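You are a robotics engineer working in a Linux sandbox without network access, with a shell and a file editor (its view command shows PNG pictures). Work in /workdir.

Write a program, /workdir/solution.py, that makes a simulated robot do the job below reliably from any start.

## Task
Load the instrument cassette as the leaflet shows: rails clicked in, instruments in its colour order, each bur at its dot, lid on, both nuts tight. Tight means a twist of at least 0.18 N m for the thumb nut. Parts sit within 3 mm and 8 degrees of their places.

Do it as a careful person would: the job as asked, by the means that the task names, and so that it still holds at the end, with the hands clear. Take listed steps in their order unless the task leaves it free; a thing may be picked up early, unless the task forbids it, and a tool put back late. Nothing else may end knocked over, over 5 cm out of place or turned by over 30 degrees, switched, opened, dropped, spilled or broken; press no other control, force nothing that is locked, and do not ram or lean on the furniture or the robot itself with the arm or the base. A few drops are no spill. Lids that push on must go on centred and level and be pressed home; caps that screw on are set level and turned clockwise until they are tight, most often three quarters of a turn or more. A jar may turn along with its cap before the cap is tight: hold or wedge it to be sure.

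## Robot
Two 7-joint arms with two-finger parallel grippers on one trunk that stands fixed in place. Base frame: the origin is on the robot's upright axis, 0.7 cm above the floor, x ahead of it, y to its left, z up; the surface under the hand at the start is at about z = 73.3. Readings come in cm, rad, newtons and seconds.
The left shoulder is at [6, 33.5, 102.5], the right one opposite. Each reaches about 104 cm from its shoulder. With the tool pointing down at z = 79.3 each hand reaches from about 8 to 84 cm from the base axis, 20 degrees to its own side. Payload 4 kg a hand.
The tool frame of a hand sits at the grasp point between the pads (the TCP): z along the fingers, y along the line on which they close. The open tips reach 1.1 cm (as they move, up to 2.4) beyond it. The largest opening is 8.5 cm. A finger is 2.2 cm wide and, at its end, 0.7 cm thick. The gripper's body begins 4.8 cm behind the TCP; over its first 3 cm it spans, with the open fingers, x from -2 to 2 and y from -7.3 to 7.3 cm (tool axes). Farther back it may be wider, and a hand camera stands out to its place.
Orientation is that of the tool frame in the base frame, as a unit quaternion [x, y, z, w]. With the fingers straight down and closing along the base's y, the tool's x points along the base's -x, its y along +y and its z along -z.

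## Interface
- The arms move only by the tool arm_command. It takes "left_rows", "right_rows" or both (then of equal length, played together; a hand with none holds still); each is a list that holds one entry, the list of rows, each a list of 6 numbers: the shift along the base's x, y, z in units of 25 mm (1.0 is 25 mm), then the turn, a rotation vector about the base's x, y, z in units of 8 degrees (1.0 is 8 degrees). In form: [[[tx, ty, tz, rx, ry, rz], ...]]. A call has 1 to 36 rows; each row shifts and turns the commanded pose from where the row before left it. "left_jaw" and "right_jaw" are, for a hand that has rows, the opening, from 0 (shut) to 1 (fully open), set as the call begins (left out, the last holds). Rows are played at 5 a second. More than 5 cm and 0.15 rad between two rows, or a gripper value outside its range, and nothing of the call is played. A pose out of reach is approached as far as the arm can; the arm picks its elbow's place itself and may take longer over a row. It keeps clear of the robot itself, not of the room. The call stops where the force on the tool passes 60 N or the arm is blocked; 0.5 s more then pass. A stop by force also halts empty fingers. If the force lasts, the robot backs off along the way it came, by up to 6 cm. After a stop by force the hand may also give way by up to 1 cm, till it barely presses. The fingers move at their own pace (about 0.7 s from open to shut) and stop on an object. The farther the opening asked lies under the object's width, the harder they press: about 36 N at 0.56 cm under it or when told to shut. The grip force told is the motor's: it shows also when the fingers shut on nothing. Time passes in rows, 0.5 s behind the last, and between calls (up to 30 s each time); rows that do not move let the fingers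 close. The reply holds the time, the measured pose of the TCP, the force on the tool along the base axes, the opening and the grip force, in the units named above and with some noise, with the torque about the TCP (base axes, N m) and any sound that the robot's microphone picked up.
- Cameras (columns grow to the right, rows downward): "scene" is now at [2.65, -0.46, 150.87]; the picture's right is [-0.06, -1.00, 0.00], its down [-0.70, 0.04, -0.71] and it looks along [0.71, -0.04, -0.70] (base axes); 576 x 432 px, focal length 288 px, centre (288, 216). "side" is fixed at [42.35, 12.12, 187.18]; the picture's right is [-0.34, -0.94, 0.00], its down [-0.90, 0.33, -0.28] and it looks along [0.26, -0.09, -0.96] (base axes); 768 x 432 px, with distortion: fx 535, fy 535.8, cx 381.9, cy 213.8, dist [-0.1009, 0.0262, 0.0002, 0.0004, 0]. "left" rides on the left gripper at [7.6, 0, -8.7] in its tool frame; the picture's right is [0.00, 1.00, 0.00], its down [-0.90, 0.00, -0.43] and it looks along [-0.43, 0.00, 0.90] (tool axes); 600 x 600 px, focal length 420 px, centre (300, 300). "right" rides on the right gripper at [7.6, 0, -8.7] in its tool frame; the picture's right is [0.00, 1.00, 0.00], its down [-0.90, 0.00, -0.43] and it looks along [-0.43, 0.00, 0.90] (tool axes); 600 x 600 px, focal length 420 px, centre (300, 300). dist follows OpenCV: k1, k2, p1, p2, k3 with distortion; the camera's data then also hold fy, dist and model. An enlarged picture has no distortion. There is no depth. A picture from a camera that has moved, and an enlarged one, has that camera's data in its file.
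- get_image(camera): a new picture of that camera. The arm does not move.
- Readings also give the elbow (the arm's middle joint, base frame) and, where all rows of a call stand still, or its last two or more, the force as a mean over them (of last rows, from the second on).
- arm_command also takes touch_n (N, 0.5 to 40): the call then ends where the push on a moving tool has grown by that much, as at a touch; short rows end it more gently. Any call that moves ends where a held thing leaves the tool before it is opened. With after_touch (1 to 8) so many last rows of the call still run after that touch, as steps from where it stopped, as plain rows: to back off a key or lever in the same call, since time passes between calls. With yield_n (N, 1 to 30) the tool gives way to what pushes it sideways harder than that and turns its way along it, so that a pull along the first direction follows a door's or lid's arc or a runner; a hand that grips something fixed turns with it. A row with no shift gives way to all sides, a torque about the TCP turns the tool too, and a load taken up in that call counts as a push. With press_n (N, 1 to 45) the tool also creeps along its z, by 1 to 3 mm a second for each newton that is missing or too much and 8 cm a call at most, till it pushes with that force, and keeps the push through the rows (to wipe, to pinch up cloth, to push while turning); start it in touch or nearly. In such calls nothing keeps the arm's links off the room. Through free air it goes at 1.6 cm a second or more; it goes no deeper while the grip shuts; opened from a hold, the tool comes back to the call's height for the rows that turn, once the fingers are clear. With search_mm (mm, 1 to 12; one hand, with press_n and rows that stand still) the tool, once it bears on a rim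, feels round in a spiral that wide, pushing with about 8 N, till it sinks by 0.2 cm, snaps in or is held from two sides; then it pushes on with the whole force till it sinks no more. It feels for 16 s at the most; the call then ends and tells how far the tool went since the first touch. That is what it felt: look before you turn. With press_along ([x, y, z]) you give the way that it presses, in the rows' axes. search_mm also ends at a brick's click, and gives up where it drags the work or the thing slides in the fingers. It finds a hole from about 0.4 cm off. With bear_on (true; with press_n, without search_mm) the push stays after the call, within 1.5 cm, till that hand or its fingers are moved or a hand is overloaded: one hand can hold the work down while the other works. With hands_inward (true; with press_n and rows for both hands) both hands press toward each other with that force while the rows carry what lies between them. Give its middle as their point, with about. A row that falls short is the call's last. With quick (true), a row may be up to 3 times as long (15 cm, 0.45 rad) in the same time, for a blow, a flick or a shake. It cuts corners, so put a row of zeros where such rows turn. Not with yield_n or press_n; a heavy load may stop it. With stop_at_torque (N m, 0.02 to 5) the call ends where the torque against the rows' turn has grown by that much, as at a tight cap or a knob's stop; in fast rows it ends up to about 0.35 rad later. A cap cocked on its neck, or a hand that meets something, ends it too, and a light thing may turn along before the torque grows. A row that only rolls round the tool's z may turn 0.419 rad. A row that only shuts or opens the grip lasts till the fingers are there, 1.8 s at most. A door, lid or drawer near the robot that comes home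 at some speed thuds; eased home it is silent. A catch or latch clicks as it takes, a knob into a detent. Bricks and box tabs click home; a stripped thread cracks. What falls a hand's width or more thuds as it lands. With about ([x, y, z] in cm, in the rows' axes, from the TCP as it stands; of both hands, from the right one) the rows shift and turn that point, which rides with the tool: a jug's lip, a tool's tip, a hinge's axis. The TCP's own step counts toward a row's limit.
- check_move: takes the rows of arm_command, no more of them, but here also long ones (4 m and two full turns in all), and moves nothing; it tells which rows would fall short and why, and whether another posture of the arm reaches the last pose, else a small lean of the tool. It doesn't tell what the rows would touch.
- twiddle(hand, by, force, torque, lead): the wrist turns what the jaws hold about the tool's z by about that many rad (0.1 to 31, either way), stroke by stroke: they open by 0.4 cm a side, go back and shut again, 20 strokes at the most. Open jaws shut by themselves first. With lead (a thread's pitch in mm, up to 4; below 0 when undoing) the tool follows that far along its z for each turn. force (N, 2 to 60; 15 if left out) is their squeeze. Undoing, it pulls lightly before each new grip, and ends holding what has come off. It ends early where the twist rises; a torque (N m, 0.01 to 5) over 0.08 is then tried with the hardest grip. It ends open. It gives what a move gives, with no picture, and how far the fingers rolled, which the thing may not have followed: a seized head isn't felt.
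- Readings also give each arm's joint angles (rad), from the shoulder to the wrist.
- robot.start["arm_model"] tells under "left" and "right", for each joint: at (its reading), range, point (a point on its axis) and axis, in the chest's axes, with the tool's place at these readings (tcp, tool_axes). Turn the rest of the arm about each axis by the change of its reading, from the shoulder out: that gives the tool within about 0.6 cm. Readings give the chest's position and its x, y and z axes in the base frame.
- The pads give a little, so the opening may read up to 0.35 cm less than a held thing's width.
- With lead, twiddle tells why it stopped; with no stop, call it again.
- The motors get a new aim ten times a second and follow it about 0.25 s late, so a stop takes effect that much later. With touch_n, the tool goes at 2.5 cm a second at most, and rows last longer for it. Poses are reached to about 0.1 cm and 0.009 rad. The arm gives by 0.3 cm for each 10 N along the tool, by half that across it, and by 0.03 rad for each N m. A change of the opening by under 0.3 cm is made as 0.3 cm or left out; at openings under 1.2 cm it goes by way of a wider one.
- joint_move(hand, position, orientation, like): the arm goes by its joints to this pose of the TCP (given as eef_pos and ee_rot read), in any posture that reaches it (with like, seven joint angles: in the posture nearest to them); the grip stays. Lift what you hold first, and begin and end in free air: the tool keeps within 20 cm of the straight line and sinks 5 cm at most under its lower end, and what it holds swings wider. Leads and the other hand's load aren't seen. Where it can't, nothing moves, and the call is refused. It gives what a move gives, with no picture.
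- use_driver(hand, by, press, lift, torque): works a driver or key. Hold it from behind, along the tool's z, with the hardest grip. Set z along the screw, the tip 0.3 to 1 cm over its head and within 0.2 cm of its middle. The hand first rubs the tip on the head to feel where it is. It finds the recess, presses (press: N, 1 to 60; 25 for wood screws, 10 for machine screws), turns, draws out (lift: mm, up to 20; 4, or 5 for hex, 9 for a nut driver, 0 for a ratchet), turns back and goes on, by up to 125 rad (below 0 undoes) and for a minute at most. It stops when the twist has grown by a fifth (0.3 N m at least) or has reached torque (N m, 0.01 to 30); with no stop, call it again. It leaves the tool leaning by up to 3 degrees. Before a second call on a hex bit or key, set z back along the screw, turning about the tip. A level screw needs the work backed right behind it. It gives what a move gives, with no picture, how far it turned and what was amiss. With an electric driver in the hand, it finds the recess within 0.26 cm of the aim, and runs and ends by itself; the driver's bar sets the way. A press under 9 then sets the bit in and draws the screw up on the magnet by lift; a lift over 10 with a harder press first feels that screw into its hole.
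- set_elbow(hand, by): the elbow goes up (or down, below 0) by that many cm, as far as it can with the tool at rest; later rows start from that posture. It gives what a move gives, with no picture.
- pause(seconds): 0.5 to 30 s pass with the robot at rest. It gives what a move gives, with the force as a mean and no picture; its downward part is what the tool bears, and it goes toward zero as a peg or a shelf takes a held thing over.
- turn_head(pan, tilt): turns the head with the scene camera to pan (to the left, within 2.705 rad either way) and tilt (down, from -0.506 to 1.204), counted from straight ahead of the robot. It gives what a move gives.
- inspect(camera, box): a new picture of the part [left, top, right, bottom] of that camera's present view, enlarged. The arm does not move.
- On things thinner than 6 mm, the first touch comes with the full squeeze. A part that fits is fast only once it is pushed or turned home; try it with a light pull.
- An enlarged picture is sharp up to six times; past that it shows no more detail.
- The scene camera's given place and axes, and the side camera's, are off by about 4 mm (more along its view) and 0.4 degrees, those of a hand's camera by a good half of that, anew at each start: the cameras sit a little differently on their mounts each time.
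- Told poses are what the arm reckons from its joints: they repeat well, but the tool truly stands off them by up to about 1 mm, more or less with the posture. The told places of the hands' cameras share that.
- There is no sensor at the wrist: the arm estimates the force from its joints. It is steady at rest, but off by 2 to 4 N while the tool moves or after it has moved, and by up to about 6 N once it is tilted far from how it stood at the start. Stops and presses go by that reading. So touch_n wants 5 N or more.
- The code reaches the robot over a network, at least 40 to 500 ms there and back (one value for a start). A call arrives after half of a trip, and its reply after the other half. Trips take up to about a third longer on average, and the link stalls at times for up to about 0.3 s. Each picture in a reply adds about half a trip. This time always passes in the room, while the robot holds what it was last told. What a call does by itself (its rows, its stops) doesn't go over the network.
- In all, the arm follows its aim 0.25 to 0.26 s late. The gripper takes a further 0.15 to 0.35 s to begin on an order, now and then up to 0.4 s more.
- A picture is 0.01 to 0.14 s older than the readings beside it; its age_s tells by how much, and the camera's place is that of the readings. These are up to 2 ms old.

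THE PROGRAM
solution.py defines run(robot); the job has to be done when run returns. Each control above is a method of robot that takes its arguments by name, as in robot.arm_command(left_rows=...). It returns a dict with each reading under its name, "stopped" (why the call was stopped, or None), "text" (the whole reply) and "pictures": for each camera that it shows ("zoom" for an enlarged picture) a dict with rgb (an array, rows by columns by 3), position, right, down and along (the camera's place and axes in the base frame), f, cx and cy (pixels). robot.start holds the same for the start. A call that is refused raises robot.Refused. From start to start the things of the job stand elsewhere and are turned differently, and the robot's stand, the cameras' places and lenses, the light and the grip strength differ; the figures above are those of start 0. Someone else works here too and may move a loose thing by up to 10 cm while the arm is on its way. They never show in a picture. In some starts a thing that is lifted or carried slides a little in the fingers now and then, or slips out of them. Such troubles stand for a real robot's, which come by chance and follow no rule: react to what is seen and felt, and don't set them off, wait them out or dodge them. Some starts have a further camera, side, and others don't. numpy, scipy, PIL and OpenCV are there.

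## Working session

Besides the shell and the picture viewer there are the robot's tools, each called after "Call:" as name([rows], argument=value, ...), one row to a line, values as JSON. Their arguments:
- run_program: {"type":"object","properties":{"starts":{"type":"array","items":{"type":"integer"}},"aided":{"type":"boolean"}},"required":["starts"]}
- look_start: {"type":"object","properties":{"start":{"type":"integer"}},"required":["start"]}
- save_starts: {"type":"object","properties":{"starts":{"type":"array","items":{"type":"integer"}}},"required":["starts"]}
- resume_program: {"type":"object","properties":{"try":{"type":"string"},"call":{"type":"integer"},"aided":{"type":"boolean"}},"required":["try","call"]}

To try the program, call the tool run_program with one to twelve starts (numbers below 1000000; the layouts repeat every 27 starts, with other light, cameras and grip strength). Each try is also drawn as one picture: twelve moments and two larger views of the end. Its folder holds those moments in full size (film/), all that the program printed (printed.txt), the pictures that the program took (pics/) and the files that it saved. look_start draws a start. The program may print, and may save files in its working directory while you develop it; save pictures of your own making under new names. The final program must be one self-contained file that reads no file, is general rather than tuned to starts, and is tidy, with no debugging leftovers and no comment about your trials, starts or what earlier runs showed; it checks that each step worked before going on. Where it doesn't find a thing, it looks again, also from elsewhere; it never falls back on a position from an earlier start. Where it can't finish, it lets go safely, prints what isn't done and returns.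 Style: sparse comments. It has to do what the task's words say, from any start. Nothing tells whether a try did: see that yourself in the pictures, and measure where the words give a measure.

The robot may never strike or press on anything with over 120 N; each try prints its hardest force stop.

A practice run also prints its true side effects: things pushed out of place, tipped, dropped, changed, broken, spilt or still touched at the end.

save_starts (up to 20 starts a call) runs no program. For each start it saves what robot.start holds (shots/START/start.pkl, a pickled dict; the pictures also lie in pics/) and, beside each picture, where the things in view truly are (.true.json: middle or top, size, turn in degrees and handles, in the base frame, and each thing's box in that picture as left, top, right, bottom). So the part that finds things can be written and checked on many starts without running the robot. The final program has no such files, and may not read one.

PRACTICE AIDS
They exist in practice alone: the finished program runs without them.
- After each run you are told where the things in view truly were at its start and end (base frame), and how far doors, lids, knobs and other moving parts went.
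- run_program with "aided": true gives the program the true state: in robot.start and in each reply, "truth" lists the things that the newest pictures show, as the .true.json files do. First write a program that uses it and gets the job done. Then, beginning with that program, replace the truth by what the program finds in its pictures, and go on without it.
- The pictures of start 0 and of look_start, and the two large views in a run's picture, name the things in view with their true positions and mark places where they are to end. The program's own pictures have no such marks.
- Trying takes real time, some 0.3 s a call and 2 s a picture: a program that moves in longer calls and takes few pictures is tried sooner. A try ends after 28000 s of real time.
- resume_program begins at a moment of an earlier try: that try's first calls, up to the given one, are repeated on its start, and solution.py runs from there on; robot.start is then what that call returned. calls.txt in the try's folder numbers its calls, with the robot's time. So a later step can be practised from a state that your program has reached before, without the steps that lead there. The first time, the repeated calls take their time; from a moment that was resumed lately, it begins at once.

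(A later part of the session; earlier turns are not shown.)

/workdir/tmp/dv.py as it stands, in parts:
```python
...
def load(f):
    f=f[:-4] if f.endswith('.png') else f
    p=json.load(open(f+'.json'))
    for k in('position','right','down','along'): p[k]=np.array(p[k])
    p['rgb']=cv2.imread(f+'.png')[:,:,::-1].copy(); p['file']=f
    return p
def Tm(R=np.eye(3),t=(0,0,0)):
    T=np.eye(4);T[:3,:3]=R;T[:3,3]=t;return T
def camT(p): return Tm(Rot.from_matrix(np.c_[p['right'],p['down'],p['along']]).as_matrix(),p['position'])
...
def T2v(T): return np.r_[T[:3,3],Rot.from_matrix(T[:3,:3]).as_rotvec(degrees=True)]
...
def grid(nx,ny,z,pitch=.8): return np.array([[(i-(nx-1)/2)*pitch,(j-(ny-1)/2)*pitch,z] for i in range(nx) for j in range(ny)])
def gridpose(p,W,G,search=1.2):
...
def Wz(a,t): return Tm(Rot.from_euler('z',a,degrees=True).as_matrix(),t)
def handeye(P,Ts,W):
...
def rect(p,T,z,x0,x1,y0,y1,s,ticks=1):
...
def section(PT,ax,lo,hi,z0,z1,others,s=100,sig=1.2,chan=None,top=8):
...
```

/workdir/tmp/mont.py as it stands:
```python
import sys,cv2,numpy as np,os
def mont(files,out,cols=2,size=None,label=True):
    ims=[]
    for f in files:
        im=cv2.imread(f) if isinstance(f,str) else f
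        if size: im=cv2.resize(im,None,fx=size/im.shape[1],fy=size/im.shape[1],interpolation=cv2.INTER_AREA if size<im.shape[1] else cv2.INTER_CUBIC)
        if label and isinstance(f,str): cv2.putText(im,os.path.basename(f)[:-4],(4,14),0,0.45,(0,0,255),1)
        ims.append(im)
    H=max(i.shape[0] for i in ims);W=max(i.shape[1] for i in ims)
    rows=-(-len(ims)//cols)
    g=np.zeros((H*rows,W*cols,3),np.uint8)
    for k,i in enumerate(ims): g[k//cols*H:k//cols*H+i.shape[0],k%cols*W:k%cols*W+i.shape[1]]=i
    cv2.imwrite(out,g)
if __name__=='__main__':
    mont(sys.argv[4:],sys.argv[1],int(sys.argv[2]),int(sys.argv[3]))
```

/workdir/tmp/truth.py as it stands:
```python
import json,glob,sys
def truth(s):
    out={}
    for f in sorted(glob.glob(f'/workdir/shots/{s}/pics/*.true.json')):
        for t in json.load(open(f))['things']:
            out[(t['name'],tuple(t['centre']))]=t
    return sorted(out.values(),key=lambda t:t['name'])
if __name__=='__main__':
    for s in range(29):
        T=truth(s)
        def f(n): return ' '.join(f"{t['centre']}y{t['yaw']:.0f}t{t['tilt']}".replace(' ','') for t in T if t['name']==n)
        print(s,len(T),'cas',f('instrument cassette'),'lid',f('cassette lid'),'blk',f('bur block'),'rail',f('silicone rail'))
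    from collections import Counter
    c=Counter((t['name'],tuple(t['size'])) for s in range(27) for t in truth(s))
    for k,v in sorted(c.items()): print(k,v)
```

View /workdir/tmp/m.png

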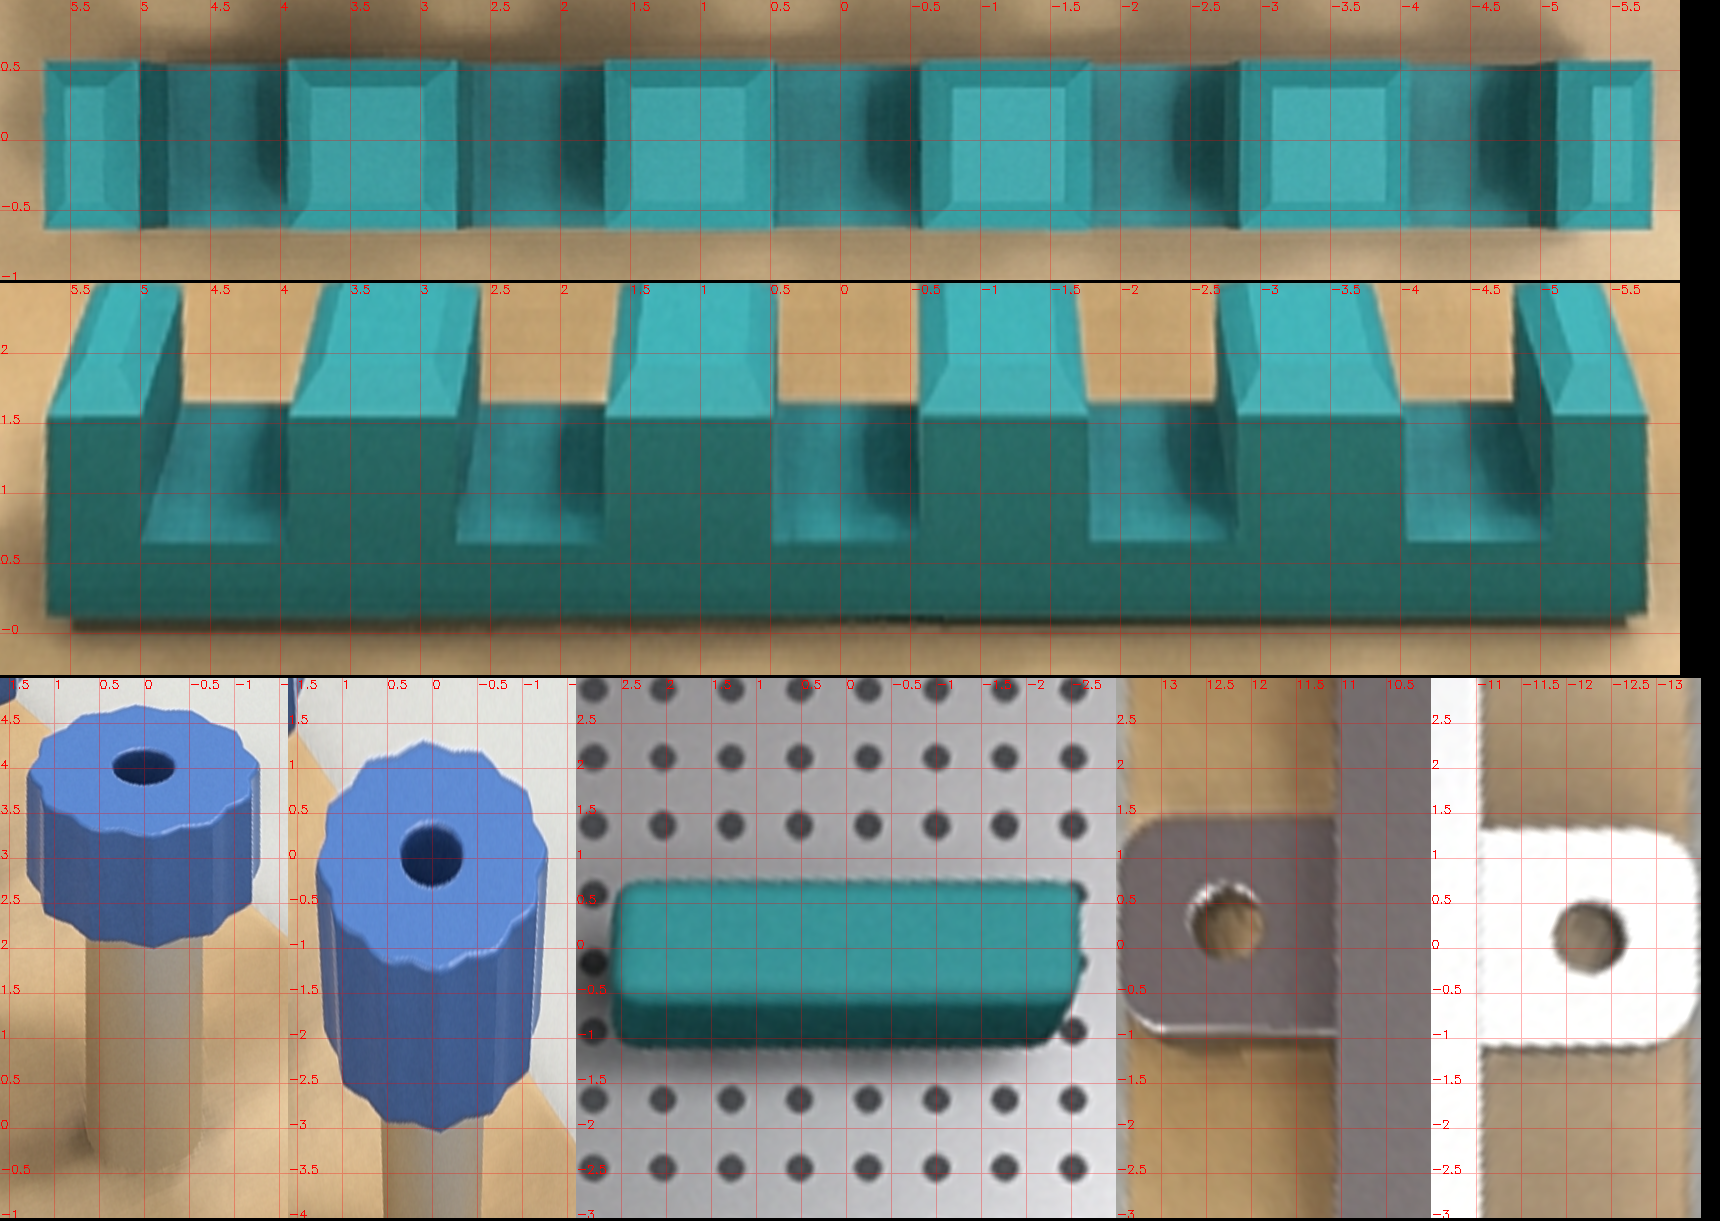

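```bash
cd /workdir
cat > exp/core0.py <<'E'
import numpy as np, cv2, pickle, time
from scipy.spatial.transform import Rotation as Rot
def pose(R=np.eye(3), t=(0, 0, 0)):
    T = np.eye(4); T[:3, :3], T[:3, 3] = R, t
    return T
def shift(x, y, z): return pose(t=(x, y, z))
def turn(axis, deg): return pose(Rot.from_euler(axis, deg, degrees=True).as_matrix())
inv=np.linalg.inv
DOWN = turn('x', 180)
SIDE = {'left': 1, 'right': -1}
SIGNS = {'left': np.array([-1, 1, 1, 1, 1, 1, 1]), 'right': np.array([1, 1, -1, 1, -1, 1, -1])}
UPPER, FORE, HAND = 42.08, 31.43, 30.95
def shoulder(hand): return np.array([6, 33 * SIDE[hand], 102.47])
def forward(hand, q):
    a = Rot.from_euler('ZY', q[:, :2]); b = a * Rot.from_euler('ZY', q[:, 2:4])
    c = b * Rot.from_euler('ZYZ', q[:, 4:] + [0, 0, np.pi])
    T = np.tile(np.eye(4), (len(q), 1, 1))
    T[:, :3, :3] = c.as_matrix()
    T[:, :3, 3] = shoulder(hand) + a.apply([0, 0, UPPER]) + b.apply([0, 0, FORE]) + c.apply([0, 0, HAND])
    return T
def postures(hand, T, span=1.0):
    v = T[:3, 3] - HAND * T[:3, 2] - shoulder(hand)
    u = v / np.linalg.norm(v); d = np.clip(np.linalg.norm(v), 25, 73.49)
    bend = np.arccos((d * d - UPPER ** 2 - FORE ** 2) / (2 * UPPER * FORE))
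    rise = np.arccos((d * d + UPPER ** 2 - FORE ** 2) / (2 * d * UPPER))
    up = np.array([0, 0, 1]) - u[2] * u; up /= np.linalg.norm(up)
    swivel, s2, s6 = (a.ravel() for a in np.meshgrid(np.arange(-span, span + .01, .1), (1, -1), (1, -1)))
    e = u * np.cos(rise) + np.sin(rise) * (np.outer(np.cos(swivel), up) + np.outer(np.sin(swivel), np.cross(u, up)))
    q = np.zeros((len(e), 7))
    q[:, 0], q[:, 1], q[:, 3] = np.arctan2(s2 * e[:, 1], s2 * e[:, 0]), s2 * np.arccos(e[:, 2]), bend
    a = Rot.from_euler('ZY', q[:, :2]); f = a.inv().apply(u * d - UPPER * e)
    q[:, 2] = np.arctan2(f[:, 1], f[:, 0])
    W = (a * Rot.from_euler('ZY', q[:, 2:4])).inv().as_matrix() @ (T[:3, :3] * [-1, -1, 1])
    q[:, 4] = np.arctan2(s6 * W[:, 1, 2], s6 * W[:, 0, 2])
    q[:, 5] = s6 * np.arccos(np.clip(W[:, 2, 2], -1, 1))
    q[:, 6] = np.arctan2(s6 * W[:, 2, 1], -s6 * W[:, 2, 0])
    over = np.maximum(0, abs(q) - [2.5, 1.9, 2.5, 2.3, 2.5, 1.8, 2.6])
    return q, swivel ** 2 + .2 * q[:, 2] ** 2 + .15 * q[:, 4] ** 2 + 30 * (over ** 2).sum(1)
MOUNT=pose(np.array([[0,-.9026,-.4304],[1,0,0],[0,-.4304,.9026]]),[7.6,0,-8.7])
class B:
    def __init__(s,robot):
        s.robot=robot; s.r=dict(robot.start); s.n=0; s.log=[]; s.T={}; s.out=open('out.txt','w')
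        for t in robot.start.get('truth',[]): s.T.setdefault(t['name'],[]).append(t)
        s.aim={h:s.tool(h) for h in SIDE}
    def say(s,*a): print(*a,file=s.out,flush=True)
    def call(s,name,tag='',**k):
        t=time.time(); r=getattr(s.robot,name)(**k); s.n+=1; s.r.update(r)
        s.log.append((s.n,name,k,tag,{a:b for a,b in s.r.items() if a!='pictures'},time.time()-t))
        pickle.dump(s.log,open('log.pkl','wb'))
        return r
    def tool(s,h): return pose(Rot.from_quat(s.r[h+'_ee_rot']).as_matrix(),s.r[h+'_eef_pos'])
    def path(s,h,T):
        q,_=postures(h,s.aim[h],2.); now=np.array(s.r[h+'_joint angles'])*SIGNS[h]
        q0=q[np.argmin(((q-now)**2).sum(1))]
        q,c=postures(h,T); q1=q[np.argmin(c+.03*((q-q0)**2).sum(1))]; s.q1=q1
        P=forward(h,np.linspace(q0,q1,200)); P[0]=s.aim[h];P[-1]=T
        return P
    def rows(s,P,step=4.5):
        R=Rot.from_matrix(P[:,:3,:3])
        d=np.r_[0,np.cumsum(np.maximum(np.linalg.norm(np.diff(P[:,:3,3],axis=0),axis=1)/step,(R[1:]*R[:-1].inv()).magnitude()/.135)+1e-9)]
        from scipy.spatial.transform import Slerp
        u=np.linspace(0,d[-1],int(d[-1])+2); R=Slerp(d,R)(u); X=np.stack([np.interp(u,d,P[:,i,3]) for i in range(3)],1)
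        return np.c_[np.diff(X,axis=0)/2.5,(R[1:]*R[:-1].inv()).as_rotvec(degrees=True)/8].tolist()
    def go(s,goals,straight=False,step=4.5,still=0,**k):
        rows={h:s.rows(np.array([s.aim[h],T]) if straight else s.path(h,T),step) for h,T in goals.items()}
        n=max(map(len,rows.values()))+still; t0=s.r['time'];t=time.time()
        for i in range(0,n,36):
            r=s.call('arm_command',**{h+'_rows':[(v+[[0]*6]*(n-len(v)))[i:i+36]] for h,v in rows.items()},**k)
            ex=[l for l in r['text'].split('\n') if not l.startswith(('left_','right_','time','chest','head pan','left joints','right joints'))]
            if ex: break
        for h,T in goals.items():
            M=s.tool(h); s.aim[h]=M if r['stopped'] or any('reach' in e or 'touch' in e for e in ex) else T
            s.say(s.n,h,n,np.round(M[:3,3],2),'err',np.round(M[:3,3]-T[:3,3],2),np.round(Rot.from_matrix(M[:3,:3]@T[:3,:3].T).as_rotvec(degrees=True),2),'F',r[h+'_contact_force'],'w',r[h+'_gripper_width'],round(r['time']-t0,1),round(time.time()-t,1),r['stopped'],ex)
        if not straight: s.say('   q',np.round(s.q1,2),np.round(r[h+'_joint angles']*SIGNS[h]-s.q1,2))
    def zoom(s,h,X,k,tag=''):
        if h in SIDE: C=s.tool(h)@MOUNT;f=420.1;W=H=600
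        else:
            p=s.robot.start['pictures']['scene'];W,H=576,432;f=p['f'];C=pose(np.c_[p['right'],p['down'],p['along']],p['position'])
        x=inv(C)@[*X,1];u,v=f*x[:2]/x[2]+[W/2,H/2];a,b=W/2/k,H/2/k
        u=np.clip(u,a,W-a); v=np.clip(v,b,H-b)
        return s.call('inspect',tag,camera=h,box=[float(x) for x in(u-a,v-b,u+a,v+b)])['pictures']['zoom']
    def vpose(s,h,X,dist,az=None,lean=0,twist=0):
        """camera looks at X along a ray leaning by lean toward azimuth az (rel. radial)"""
        X=np.array(X,float);v=X-shoulder(h);a0=np.degrees(np.arctan2(v[1],v[0]));az=az or 0
        for extra in range(0,60,3):
            C=shift(*X)@turn('z',a0)@turn('y',-extra)@turn('z',az)@turn('y',-lean)@turn('z',twist-az)@DOWN@shift(0,0,-dist)@turn('z',90)@turn('x',-12)
            T=C@inv(MOUNT)
            if np.linalg.norm(T[:3,3]-HAND*T[:3,2]-shoulder(h))<71 and postures(h,T)[1].min()<1.5: return T
        return T
E
cat exp/core0.py - > solution.py <<'E'
def run(robot):
    b=B(robot)
    g=lambda n,i=0: np.array(b.T[n][i]['centre'])
    c=g('instrument cassette')-[0,0,1.5]
    park={h:shift(38,48*s,100)@turn('z',25*s)@DOWN for h,s in SIDE.items()}
    b.go(park)
    b.call('get_image','full',camera='scene')
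    h='right'
    for az,lean,tw in [(0,0,0),(0,15,90),(0,15,-90),(0,30,0)]:
        b.go({h:b.vpose(h,c,27,az,lean,tw)}); b.call('get_image','cal',camera=h)
    b.go({h:shift(45,-25,85)@turn('z',100)@DOWN})
    for box in([70,340,170,440],[430,340,530,440]): b.call('inspect','finger',camera=h,box=box)
    W=shift(*g('blunt probe'))@turn('z',b.T['blunt probe'][0]['yaw']+90)
    for az,lean,tw in [(0,0,0),(0,30,0),(90,35,90),(-90,35,-90)]:
        X=(W@[3,-3,-1,1])[:3]
        b.go({h:b.vpose(h,X,36,az,lean,tw)}); b.zoom(h,X,1.3,'board')
        b.zoom(h,g('bur block'),3.5,'block'); b.zoom(h,g('packing spatula'),2.6,'instr'); b.zoom(h,g('edge lifter'),2.6,'instr')
    for y in(4,-10):
      for az,lean,tw in [(0,0,0),(60,35,60)]:
        X=(W@[13,y,-1,1])[:3]
        b.go({h:b.vpose(h,X,22,az,lean,tw)})
        for n in b.T:
            if n.endswith(' bur') and ((inv(W)@[*g(n),1])[1]>-3)==(y>0): b.zoom(h,g(n),6,n)
    b.go({h:shift(40,-20,82)@DOWN},right_jaw=0.15)
    b.go({h:shift(40,-20,82)@DOWN},True,still=2)
    rng=np.random.default_rng(0)
    for d in[2,2,2,2,.5,.5,.5,.5,.5,.1,.1,.1,.1,.1,.03,.03,.03,.03]:
        v=rng.normal(size=3);v*=d/np.linalg.norm(v)
        b.go({h:shift(*v)@b.aim[h]},True,step=.5)
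    z=c[2]-.3
    for lean,w in[(0,1.3),(0,0),(0,3.5),(0,8.5),(30,1.3),(-30,1.3),(-45,1.3),(-60,1.3),(40,1.3),(50,1.3)]:
        T=shift(36,-25,z+(6 if lean<45 else 8))@turn('z',90 if lean<0 else -90)@turn('y',lean)@DOWN
        b.go({h:T},right_jaw=w/8.5)
        b.go({h:shift(0,0,-6.5)@T},True,step=.19,touch_n=6)
        b.go({h:b.aim[h]},True,still=2)
        if abs(lean)>35: b.zoom('scene',b.tool(h)[:3,3]+[0,-8,0],4,'touch')
        b.go({h:shift(0,0,4)@b.aim[h]},True)
E
```

```text
(no output)
```

Call:
run_program(starts=[9], aided=true)

```text
start 9: the program ran to its end; ended at 181 s after 113 calls; force stops 0; side effects: none; picture: runs/007_start9/film.png
truly, at the start (base frame, cm): instrument cassette middle [53.7, -4.6, 75.5], turned -92.0 degrees; tapered bur middle [69.1, -28.3, 75.0], turned 24.0 degrees; diamond bur middle [74.0, -50.0, 75.0], turned 180.0 degrees; ceramic bur middle [66.0, -44.5, 74.9], turned 42.0 degrees; coarse sanding bur middle [72.2, -34.2, 76.3], turned -92.0 degrees; fine sanding bur middle [69.8, -24.6, 75.1], turned -35.0 degrees; polishing bur middle [67.4, -33.8, 75.0], turned 17.0 degrees; bur block middle [57.5, -46.2, 75.3], turned -2.0 degrees; blunt probe middle [58.0, -32.4, 75.7], turned -92.0 degrees; small curette middle [66.0, -32.6, 75.7], turned -92.0 degrees; groove file middle [50.0, -32.2, 75.7], turned -92.0 degrees; edge lifter middle [62.0, -32.5, 75.7], turned -92.0 degrees; packing spatula middle [54.0, -32.3, 75.7], turned -92.0 degrees; cassette lid middle [67.1, 25.3, 77.1], turned -94.0 degrees; silicone rail middle [48.6, 34.9, 75.0], turned -146.0 degrees; silicone rail middle [56.2, 29.5, 75.4], turned -4.0 degrees
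truly, at the end (base frame, cm): instrument cassette middle [53.5, -2.8, 75.5], turned -96.0 degrees; tapered bur middle [58.7, -18.9, 75.0], turned 20.0 degrees; diamond bur middle [74.4, -49.6, 74.2], turned 1.0 degrees; ceramic bur middle [54.3, -35.0, 74.9], turned 42.0 degrees; coarse sanding bur middle [61.1, -24.6, 76.3], turned -95.0 degrees; fine sanding bur middle [59.3, -15.0, 75.1], turned -24.0 degrees; polishing bur middle [56.9, -24.1, 75.0], turned 13.0 degrees; bur block middle [45.7, -35.9, 75.3], turned -6.0 degrees; blunt probe middle [46.7, -24.8, 75.7], turned -94.0 degrees; small curette middle [55.0, -22.8, 75.7], turned -96.0 degrees; groove file middle [39.1, -21.4, 75.7], turned -95.0 degrees; edge lifter middle [54.2, -21.9, 76.7], turned -170.0 degrees; packing spatula middle [43.0, -21.8, 75.7], turned -96.0 degrees; cassette lid middle [67.1, 25.3, 77.1], turned -94.0 degrees; silicone rail middle [48.6, 34.9, 75.0], turned -146.0 degrees; silicone rail middle [56.2, 29.5, 75.4], turned -4.0 degrees
```

```bash
cd /workdir; cat runs/007_start9/out.txt | tr -s ' ' | cut -c1-260
```

```text
1 left 27 [ 37.99 47.97 100.04] err [-0.01 -0.03 0.04] [ 0.02 -0.11 0.41] F [0.9, -1.5, -1.4] w 8.53 6.1 4.6 None []
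1 right 27 [ 37.96 -47.99 99.98] err [-0.04 0.01 -0.02] [ 0.2 -0.16 -0.07] F [-0.2, 1.1, 1.9] w 8.53 6.1 4.6 None []
 q [-0.44 0.16 -0. 1.84 0. 1.14 -0. ] [ 0.56 0.01 -0.67 0.02 0.12 0.01 -0.15]
3 right 11 [49.1 -7.3 90.75] err [ 0.01 0.04 -0.02] [-0.18 0.11 0.03] F [0.0, 1.5, 1.0] w 8.53 3.2 2.3 None []
 q [ 0.54 0.45 -0. 1.79 0. 0.67 -0. ] [ 0.17 0. -0.24 0. 0.18 0.01 -0.16]
5 right 12 [ 52.68 -11.43 90.16] err [-0.03 -0. -0.04] [0.11 0.01 0.16] F [-0.2, 1.5, 1.9] w 8.53 3.5 2.5 None []
 q [ 0.13 0.52 0.19 1.74 0.31 0.72 -2.07] [-0.15 0.04 0.23 -0.01 -0.19 -0.02 0.15]
7 right 24 [47.28 -2.23 90.17] err [ 0.05 -0.02 -0.03] [ 0.42 -0.21 -0.11] F [-0.2, 0.2, 1.2] w 8.53 5.8 4.4 None []
 q [ 0.95 0.52 -0.19 1.74 -0.31 0.72 2.07] [ 0.45 0.13 -0.72 0.03 0.66 0. -0.58]
9 right 13 [ 44.38 -10.44 86.14] err [1.87 0.82 0.3 ] [ 0.15 0.75 -1.33] F [0.1, 1.2, 0.0] w 8.53 4.3 3.3 None ['right hand out of reach, approached as far as the arm can: row 13 (row 13: joint 4 at its end (1 is at the shoulder); short by 2.1 cm and 0.035 rad
 q [ 0.7 0.47 -0.21 2.51 -0.16 -0.6 0.18] [-0.23 0. 0.29 0.02 0.23 -0.01 -0.23]
11 right 12 [ 45. -25.04 84.98] err [ 0. -0.04 -0.02] [-0.16 -0.01 -0.02] F [0.9, 1.2, 1.0] w 8.53 3.4 2.5 None []
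 q [ 0.2 0.48 -0. 1.96 0. 0.71 -1.54] [-0.35 0.06 0.48 -0.01 -0.35 0.04 0.34]
14 right 14 [ 55.49 -35.27 100.45] err [-0.05 -0.01 -0.02] [-0.03 0.05 -0.05] F [0.3, 1.4, 1.4] w 8.53 4.2 2.8 None []
 q [-0.05 0.32 -0. 1.64 0. 0.95 -0. ] [-0.04 0. 0.05 -0. -0.02 0. 0.02]
19 right 5 [ 44.9 -34.78 95.39] err [ 1.51 -0.08 1.06] [ 0.15 1.04 -0.18] F [-1.4, 0.6, 1.2] w 8.53 4.2 2.2 None ['right hand out of reach, approached as far as the arm can: row 5 (row 5: joint 4 at its end (1 is at the shoulder); short by 1.9 cm and 0.017 rad
 q [-0.05 0.01 -0. 2.51 0. -0.13 -0. ] [-0.63 0.04 0.63 0.02 0.13 -0.03 -0.14]
24 right 15 [ 60. -54.6 92.68] err [-0.02 0.05 -0.05] [0.36 0.11 0.18] F [-1.7, 1.3, 0.3] w 8.53 6.5 3.8 None []
 q [-0.78 1.17 0.32 0.61 0.42 1.84 -2.09] [-0.02 0.03 0.08 -0.02 -0.06 -0. 0.02]
29 right 31 [ 61.77 -16.4 92.77] err [ 0. -0.05 0.04] [-0.28 0.19 -0.14] F [0.3, 0.8, 0.8] w 8.53 9.0 5.7 None []
 q [ 0.69 1.17 -0.32 0.61 -0.42 1.84 2.09] [ 0.12 0.05 -0.51 0.01 0.4 -0.03 -0.17]
34 right 15 [ 65.74 -29.24 86.45] err [-0.04 -0.04 -0.02] [-0.08 -0.42 0.04] F [-0.4, 1.5, 1.2] w 8.53 5.1 2.8 None []
 q [ 0.06 0.7 -0. 1.49 0. 0.72 -0. ] [ 0.05 -0. -0.09 0.01 0.09 -0.01 -0.07]
39 right 11 [ 66.22 -38.93 81.38] err [ 0.03 -0.09 0.12] [ 0.33 -0.27 0.1 ] F [-0.5, 1.8, 0.5] w 8.53 4.2 2.1 None []
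 q [-0.55 1.01 0.12 1.4 0.93 1.01 -2.23] [-0.34 0.18 0.68 -0.02 -0.75 -0.24 0.48]
44 right 12 [ 65.31 -42.07 86.5 ] err [-0.03 -0.03 0.03] [-0.03 -0.44 -0.11] F [-0.7, 1.8, 1.6] w 8.53 4.7 2.3 None []
 q [-0.15 0.7 -0. 1.48 0. 0.72 -0. ] [ 0.08 -0. -0.14 0.02 0.14 -0.01 -0.11]
47 right 11 [ 63.69 -51.51 81.33] err [0.01 0.04 0.07] [ 0.37 -0.02 0.2 ] F [-0.3, 1.7, -0.4] w 8.53 3.5 2.2 None []
 q [-0.77 1.01 0.12 1.4 0.93 1.01 -2.22] [-0.3 0.15 0.61 -0.03 -0.65 -0.22 0.42]
50 right 12 [ 40.08 -20.1 82.16] err [ 0.08 -0.1 0.16] [ 0.23 -0.57 -0.23] F [-1.1, 1.5, 0.9] w 1.33 3.8 5.2 None []
 q [ 0.37 0.49 -0. 2.09 0. 0.56 0.37] [ 0.22 -0. -0.3 0.02 0.26 0.01 -0.27]
51 right 3 [ 40.03 -20.06 82.04] err [ 0.03 -0.06 0.04] [ 0.11 -0.34 0. ] F [0.1, 2.2, 2.2] w 1.33 1.3 0.9 None []
52 right 5 [ 40.41 -20.42 83.95] err [ 0.03 -0.02 0.03] [ 0.23 -0.46 0. ] F [0.5, 1.3, 1.0] w 1.33 1.7 1.3 None []
53 right 5 [ 40.72 -22.13 85.06] err [ 0.02 -0.1 0.03] [ 0.23 -0.46 0. ] F [0.4, 1.8, 0.9] w 1.33 1.8 1.2 None []
54 right 5 [ 42.23 -21.01 84.22] err [ 0.05 -0.05 -0.01] [ 0.11 -0.34 0. ] F [1.0, 1.0, 1.2] w 1.33 1.7 1.3 None []
55 right 5 [ 40.42 -21.88 84.26] err [ 0.03 -0.04 -0.03] [ 0.11 -0.34 0. ] F [0.7, 1.3, 1.7] w 1.33 1.8 1.3 None []
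56 right 2 [ 39.99 -21.93 84.09] err [ 0.04 -0.05 0.04] [ 0.11 -0.34 0. ] F [-0.7, 1.4, 0.7] w 1.33 1.1 0.8 None []
57 right 2 [ 39.61 -22.22 83.93] err [ 0.04 -0.06 0.04] [ 0.11 -0.34 0. ] F [0.2, 1.5, 0.8] w 1.33 1.1 0.8 None []
58 right 2 [ 39.8 -21.77 83.82] err [ 0.05 -0.07 -0.01] [ 0.11 -0.34 0. ] F [0.0, 1.5, 1.1] w 1.33 1.1 0.8 None []
59 right 2 [ 40.18 -21.97 83.96] err [-0.01 -0.06 0.02] [ 0.11 -0.46 0. ] F [0.8, 1.9, 0.3] w 1.33 1.1 0.9 None []
60 right 2 [ 40.56 -21.96 83.63] err [-0.01 -0.09 0. ] [ 0.11 -0.34 0. ] F [1.0, 1.3, 1.3] w 1.33 1.2 0.8 None []
61 right 1 [ 40.56 -21.95 83.64] err [ 0.07 -0.03 -0.01] [ 0.11 -0.34 0. ] F [1.0, 1.2, 1.2] w 1.33 0.9 0.6 None []
62 right 1 [ 40.41 -21.96 83.62] err [ 0.02 -0.02 -0.01] [ 0.11 -0.34 0. ] F [0.2, 0.3, 0.9] w 1.33 0.9 0.6 None []
63 right 1 [ 40.53 -21.97 83.65] err [ 0.06 -0.06 -0.03] [ 0.11 -0.34 0. ] F [0.3, 0.5, 1.4] w 1.33 0.9 0.6 None []
64 right 1 [ 40.43 -21.95 83.74] err [ 0.02 -0.03 -0.02] [ 0.11 -0.46 0. ] F [-0.2, 1.4, 1.2] w 1.33 1.0 0.6 None []
65 right 1 [ 40.52 -22.08 83.84] err [ 0.05 -0.11 0.02] [ 0.11 -0.46 0. ] F [-0.2, 1.1, 1.7] w 1.33 0.9 0.8 None []
66 right 1 [ 40.51 -22.06 83.83] err [ 0.02 -0.11 0. ] [ 0.11 -0.23 0. ] F [-0.2, 1.3, 1.8] w 1.33 0.9 0.6 None []
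67 right 1 [ 40.51 -22.06 83.83] err [ 0.02 -0.12 -0.02] [ 0.11 -0.23 0. ] F [-0.1, 1.1, 1.5] w 1.33 0.9 0.6 None []
68 right 1 [ 40.54 -21.97 83.84] err [ 0.03 -0.05 -0.02] [ 0.11 -0.34 0. ] F [0.2, 1.3, 1.9] w 1.33 1.0 0.7 None []
69 right 1 [ 40.54 -21.98 83.83] err [ 0.05 -0.06 -0.04] [ 0.11 -0.34 0. ] F [0.3, 1.4, 2.0] w 1.33 0.9 0.6 None []
70 right 12 [ 36.03 -25.1 79.74] err [ 0.03 -0.1 0.04] [-0.57 0.08 0.16] F [0.3, 0.9, 0.4] w 1.33 3.1 2.1 None []
 q [ 0.26 0.48 -0. 2.28 0. 0.38 1.83] [ 0.5 0.07 -0.67 0.01 0.69 0.13 -0.73]
71 right 35 [ 36.03 -25.11 77.62] err [ 0.03 -0.11 4.42] [-0.49 -0. -0. ] F [0.5, 1.1, 3.0] w 1.33 3.4 3.6 stopped in row 13 (right hand): the force on the tool changed by as much as was asked; the commanded pose now lies on the row's line, as far along as the
72 right 3 [ 36.05 -25.11 77.62] err [0.02 0. 0. ] [-0.16 0. 0. ] F [0.6, 1.2, 2.5] w 1.33 1.4 3.4 None []
73 right 1 [ 35.97 -25.07 81.64] err [-0.06 0.04 0.02] [ 0.08 -0.08 0. ] F [0.3, 0.5, 0.8] w 1.33 0.9 1.9 None []
74 right 1 [ 35.95 -25. 79.69] err [-0.05 0. -0.01] [-0.16 -0. -0. ] F [0.6, 1.6, 0.1] w 0.0 1.4 1.3 None []
 q [ 0.42 0.49 -0.21 2.28 0.25 0.39 1.57] [ 0.33 0.06 -0.45 0.02 0.45 0.11 -0.48]
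75 right 35 [ 36.04 -24.89 77. ] err [0.04 0.11 3.8 ] [ 0. -0. -0.] F [0.4, 0.1, 1.6] w 0.0 4.0 3.5 stopped in row 16 (right hand): the force on the tool changed by as much as was asked; the commanded pose now lies on the row's line, as far along as the tool g
76 right 3 [ 36.05 -24.9 77. ] err [ 0.01 -0.01 0. ] [0. 0. 0.] F [0.6, 0.1, 1.6] w 0.0 1.3 2.1 None []
77 right 1 [ 36.02 -25.04 81. ] err [-0.02 -0.15 0. ] [ 0. -0.16 0. ] F [1.5, 1.1, 0.5] w 0.0 1.0 1.1 None []
78 right 1 [ 35.98 -25.11 79.69] err [-0.02 -0.11 -0.01] [ 0. -0. -0.] F [1.3, 1.9, 1.3] w 3.47 1.4 1.1 None []
 q [ 0.26 0.48 -0. 2.28 0. 0.38 1.83] [ 0.48 0.06 -0.65 0.02 0.7 0.12 -0.74]
79 right 35 [ 35.98 -25.06 78.31] err [-0.02 -0.06 5.11] [ 0. -0. -0.] F [-0.6, 2.0, 1.8] w 3.47 2.6 2.4 stopped in row 10 (right hand): the force on the tool changed by as much as was asked; the commanded pose now lies on the row's line, as far along as the t
80 right 3 [ 35.98 -25.06 78.31] err [0. 0. 0.] [0. 0. 0.] F [-0.6, 1.9, 1.5] w 3.47 1.6 2.4 None []
81 right 1 [ 35.91 -25.04 82.34] err [-0.07 0.02 0.03] [ 0.08 -0.08 0. ] F [0.0, 1.8, 0.6] w 3.47 0.9 1.0 None []
82 right 1 [ 36. -25.05 79.7 ] err [ 0. -0.05 0. ] [0.08 0.24 0.08] F [-0.5, 1.6, 1.8] w 8.49 1.8 1.2 None []
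 q [ 0.26 0.48 -0. 2.28 0. 0.38 1.83] [ 0.47 0.06 -0.65 0.02 0.7 0.13 -0.74]
83 right 35 [ 36.07 -24.99 76.2 ] err [0.07 0.01 3. ] [ 0.16 -0.49 -0. ] F [-1.2, 1.1, 4.0] w 8.56 5.1 5.5 stopped in row 22 (right hand): the force on the tool changed by as much as was asked; the commanded pose now lies on the row's line, as far along as the
84 right 3 [ 36.03 -24.99 76.21] err [-0.04 0. 0.01] [-0. 0.16 0. ] F [-0.4, 1.0, 3.9] w 8.56 1.3 3.4 None []
85 right 1 [ 35.96 -25.08 80.1 ] err [-0.11 -0.09 -0.1 ] [0.08 0.41 0. ] F [-1.4, 1.6, 0.7] w 8.53 0.9 1.5 None []
86 right 5 [ 35.93 -24.97 79.63] err [-0.07 0.03 -0.07] [-0.16 0.43 0.28] F [0.4, 0.5, 0.8] w 1.27 1.7 1.3 None []
 q [-0.37 0.61 0.17 2.31 0.9 0.53 0.49] [ 0.34 0. -0.46 0. 0.2 0.23 -0.22]
87 right 35 [ 35.81 -25.01 77.28] err [-0.19 -0.01 4.08] [-0.16 0.63 0.17] F [-2.9, 1.3, 1.4] w 1.24 3.6 3.6 stopped in row 14 (right hand): the force on the tool changed by as much as was asked; the commanded pose now lies on the row's line, as far along as t
88 right 3 [ 35.85 -25.01 77.29] err [0.04 0. 0.01] [-0.02 -0.14 -0.12] F [-2.8, 1.2, 0.9] w 1.24 1.3 2.3 None []
89 right 1 [ 35.94 -25.03 81.35] err [ 0.13 -0.02 0.07] [-0. -0.31 -0.08] F [-0.2, 1.6, 1.0] w 1.27 1.1 1.4 None []
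90 right 24 [ 36.17 -25. 79.76] err [0.17 0. 0.06] [-0.26 -0.03 0.41] F [-0.9, 1.8, 0.0] w 1.27 5.6 4.0 None []
 q [-0.5 0.63 0.34 2.31 0.77 0.46 -2.51] [-0.11 0.04 0.16 -0.02 -0.22 -0.06 0.22]
91 right 35 [ 36.16 -25.04 77.91] err [ 0.16 -0.04 4.71] [-0.34 0.09 0.28] F [0.1, 1.1, 2.1] w 1.27 3.1 3.5 stopped in row 12 (right hand): the force on the tool changed by as much as was asked; the commanded pose now lies on the row's line, as far along as th
92 right 3 [ 36.16 -25.04 77.91] err [0. 0. 0.] [0. 0. 0.] F [0.1, 1.3, 2.0] w 1.27 1.4 3.3 None []
93 right 1 [ 36.04 -25.03 81.9 ] err [-0.12 0.01 -0.01] [-0.1 -0.1 0.06] F [-1.2, 1.0, 0.8] w 1.27 0.9 1.6 None []
94 right 3 [ 36. -24.96 79.71] err [0. 0.04 0.01] [ 0.08 -0.21 0.09] F [-0.8, 2.5, -0.6] w 1.27 1.3 0.9 None []
 q [-0.83 0.85 0.55 2.25 0.65 0.54 -2.58] [-0.05 0.04 0.07 -0.01 -0.1 -0.04 0.09]
95 right 35 [ 35.97 -24.86 77.37] err [-0.03 0.14 4.17] [ 0.08 -0.21 0.09] F [-0.5, 2.2, 1.0] w 1.27 3.6 3.8 stopped in row 14 (right hand): the force on the tool changed by as much as was asked; the commanded pose now lies on the row's line, as far along as t
96 right 3 [ 35.96 -24.9 77.4 ] err [-0.01 -0.04 0.03] [-0. -0.06 0.15] F [-0.9, 4.0, 2.2] w 1.27 1.4 3.6 None []
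98 right 1 [ 35.95 -25.01 81.44] err [-0.02 -0.15 0.07] [-0.26 -0.04 -0.11] F [-1.0, 1.6, 0.1] w 1.27 1.2 2.1 None []
99 right 2 [ 35.98 -25.08 79.74] err [-0.02 -0.08 0.04] [ 0.2 0.05 -0.25] F [-1.5, 1.5, -0.8] w 1.27 1.1 0.9 None []
 q [-1.04 1.11 0.67 2.15 0.47 0.66 -2.54] [ 0.01 0.01 -0.03 -0.02 0.03 0.01 -0.04]
100 right 35 [ 35.92 -25.04 76.97] err [-0.08 -0.04 3.77] [ 0.05 0.12 -0.21] F [-0.9, 1.9, 0.2] w 1.27 4.2 3.9 stopped in row 17 (right hand): the force on the tool changed by as much as was asked; the commanded pose now lies on the row's line, as far along as
101 right 3 [ 35.98 -25.1 77.02] err [ 0.06 -0.06 0.05] [0. 0. 0.] F [-1.1, 2.5, -0.3] w 1.27 1.3 2.6 None []
103 right 1 [ 36.02 -25.13 81.06] err [ 0.1 -0.09 0.09] [-0.14 0. -0. ] F [-0.7, 1.8, -0.9] w 1.27 1.2 1.8 None []
104 right 24 [ 36.1 -25.09 79.73] err [ 0.1 -0.09 0.03] [ 0.05 -0. -0. ] F [-0.1, 2.7, 0.4] w 1.27 5.5 5.4 None []
 q [-0.49 0.71 0.15 2.28 0.96 0.68 0.29] [ 0.22 -0. -0.3 0. 0.12 0.17 -0.14]
105 right 35 [ 36.08 -25.12 77.8 ] err [ 0.08 -0.12 4.6 ] [ 0.02 -0.03 0.08] F [0.5, 2.0, 1.0] w 1.27 3.3 5.0 stopped in row 13 (right hand): the force on the tool changed by as much as was asked; the commanded pose now lies on the row's line, as far along as 
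106 right 3 [ 36.07 -25.1 77.79] err [-0.01 0.02 -0.01] [0. 0. 0.] F [0.5, 2.1, 1.0] w 1.27 1.3 5.3 None []
108 right 1 [ 36.09 -25.05 81.81] err [0.01 0.07 0.01] [-0.08 -0.08 -0.03] F [-0.6, -0.1, -0.5] w 1.27 1.4 2.8 None []
109 right 2 [ 36.07 -25. 81.73] err [0.07 0. 0.03] [-0.06 0.06 -0.33] F [-0.8, 1.7, -0.7] w 1.27 1.1 1.2 None []
 q [-0.48 0.77 -0. 2.23 0.99 0.95 0.16] [ 0.1 -0. -0.13 0.01 0.05 0.08 -0.05]
110 right 35 [ 35.95 -24.85 77.13] err [-0.05 0.15 1.93] [-0.13 0.14 -0.29] F [-1.2, 3.0, 1.3] w 1.27 6.0 8.0 stopped in row 26 (right hand): the force on the tool changed by as much as was asked; the commanded pose now lies on the row's line, as far along as 
111 right 3 [ 35.96 -24.85 77.13] err [0.01 0. 0. ] [ 0.15 -0. 0. ] F [-1.2, 3.9, 1.8] w 1.27 1.4 5.1 None []
113 right 1 [ 35.98 -25.03 81.1 ] err [ 0.03 -0.18 -0.03] [-0.29 -0.07 -0.03] F [-0.5, 1.6, 1.1] w 1.27 1.2 2.5 None []
```

```bash
cd /workdir; ls runs/007_start9/film; grep -E '^(47|49|50|51) ' runs/007_start9/calls.txt;  grep '^71' runs/007_start9/out.txt | cut -c120-; python3 tmp/mont.py tmp/m.png 3 500 runs/007_start9/film/0[3-5]*
```

```text
00_0s.png
01_6s.png
02_26s.png
03_41s.png
04_60s.png
05_73s.png
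06_89s.png
07_102s.png
08_124s.png
09_139s.png
10_169s.png
11_181s.png
47 67.7 s arm_command
49 68.3 s inspect
50 71.5 s arm_command
51 72.8 s arm_command
 in row 13 (right hand): the force on the tool changed by as much as was asked; the commanded pose now lies on the row's line, as far along as the tool got ["stopped in row 13 (right hand): the force on the tool changed by as much as was asked; the commanded pose now lies on the row's line, as far along as the tool got"]
```

View /workdir/tmp/m.png

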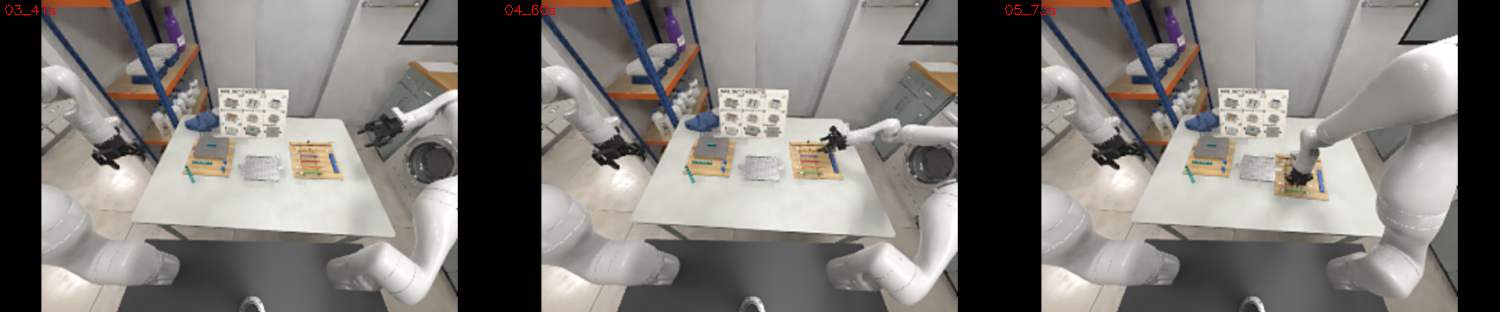

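```bash
cd /workdir
cat >> tmp/dv.py <<'E'
def runpics(run):
    L=pickle.load(open(f'runs/{run}/log.pkl','rb'))
    files=[f for f in sorted(glob.glob(f'runs/{run}/pics/*.png')) if not os.path.basename(f).startswith('000')]
    calls=[l for l in L if l[1] in('inspect','get_image')]
    out=[]
    for f,l in zip(files,calls):
        p=load(f);p['tag']=l[3];p['state']=l[4];p['cam']=l[2]['camera'];out.append(p)
    return out
def tool(st,h): return Tm(Rot.from_quat(st[h+'_ee_rot']).as_matrix(),st[h+'_eef_pos'])
def stack(rows,out='tmp/m.png'):
    rows=[np.hstack([cv2.copyMakeBorder(i,0,max(len(j) for j in r)-len(i),0,3,0) for i in r]) for r in rows]
    cv2.imwrite(out,np.vstack([cv2.copyMakeBorder(i,0,3,0,max(j.shape[1] for j in rows)-i.shape[1],0) for i in rows]))
E
cat > tmp/g6.py <<'E'
from dv import *
P=runpics('007_start9');G=grid(18,22,.5);W=Wz(-2,[53.7,-4.6,73.7])
C=[p for p in P if p['tag']=='cal']
X,Wc,s,res=handeye(C,[gridpose(p,W,G)[0] for p in C],W);print(T2v(X),T2v(Wc),s,res.std(0))
cal=pickle.load(open('tmp/cal.pkl','rb'));cal['007_start9','right']=(X,Wc);pickle.dump(cal,open('tmp/cal.pkl','wb'))
def PT(tag,W): return [(p,np.linalg.inv(camT(p)@X)@W) for p in P if p['tag']==tag]
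if __name__=='__main__':
    B=Wz(-1.7,[58,-32.4,73.7])
    pt=PT('board',B)
    L=np.linspace
    side=Tm(np.array([[0,0,1],[1,0,0],[0,1,0]]).T)
    stack([[rect(*pt[0],.8,-12,18,-19,11,28,2),rect(*PT('block',Wz(-2,[57.5,-46.2,74.5]))[0],1.5,-7,7,-1.5,1.5,60,1),rect(*PT('instr',B@Wz(90,[-4,0,0]))[0],2,-9.2,9.2,-5,1,46,1),rect(*PT('instr',B@side@Wz(90,[0,0,0]))[6],3.9,-10,8,-3,1,46,1)],
    [section(pt,0,12,17,-.5,3,L(-13,-10.5,20),s=70),section(pt,1,2,6,-.5,3,[-2.3,-2,-1.7,1.7,2,2.3,-6,6],s=70),section(pt,1,-6,-2,-.5,3,[-2.3,-2,-1.7,1.7,2,2.3,-6,6],s=70),section(pt,1,6,11,-.5,3,L(13.7,14.7,8),s=70),section(pt,1,-19,-14,-.5,3,L(13.7,14.7,8),s=70)]])
E
python3 tmp/g6.py
```

```text
[-0.232 -0.158  0.159  0.156  0.005 -0.009] [53.713 -4.531 73.836  0.176 -0.06  -2.464] -0.01652075706166729 [0.001 0.012 0.039 0.012 0.012 0.009]
0 4 [(12.33, 2.96), (12.94, 2.39), (13.03, 2.13), (13.16, 1.73), (13.21, 1.54), (13.41, 0.83), (13.51, 0.49), (13.59, 0.27)]
1 4 [(3.39, 1.63), (3.53, 0.87), (3.54, 1.46), (3.57, 1.24), (3.67, 0.73), (3.73, -0.23), (3.81, -0.06), (3.9, -0.46)]
1 4 [(-4.37, 0.8), (-4.36, 1.37), (-3.93, 0.7), (-3.5, 0.06), (-3.49, 0.71), (-3.47, 1.33), (-3.46, 1.4), (-3.37, 1.47)]
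1 4 [(6.81, 2.24), (6.87, 2.0), (7.01, 2.31), (7.14, 2.14), (7.16, 1.96), (7.24, 1.67), (9.1, 2.07), (9.24, 2.59)]
1 4 [(-16.34, 1.43), (-16.19, 1.81), (-16.0, 2.3), (-15.89, 1.87), (-15.47, 0.39), (-15.44, 0.21), (-14.2, 1.31), (-14.04, 1.49)]
```

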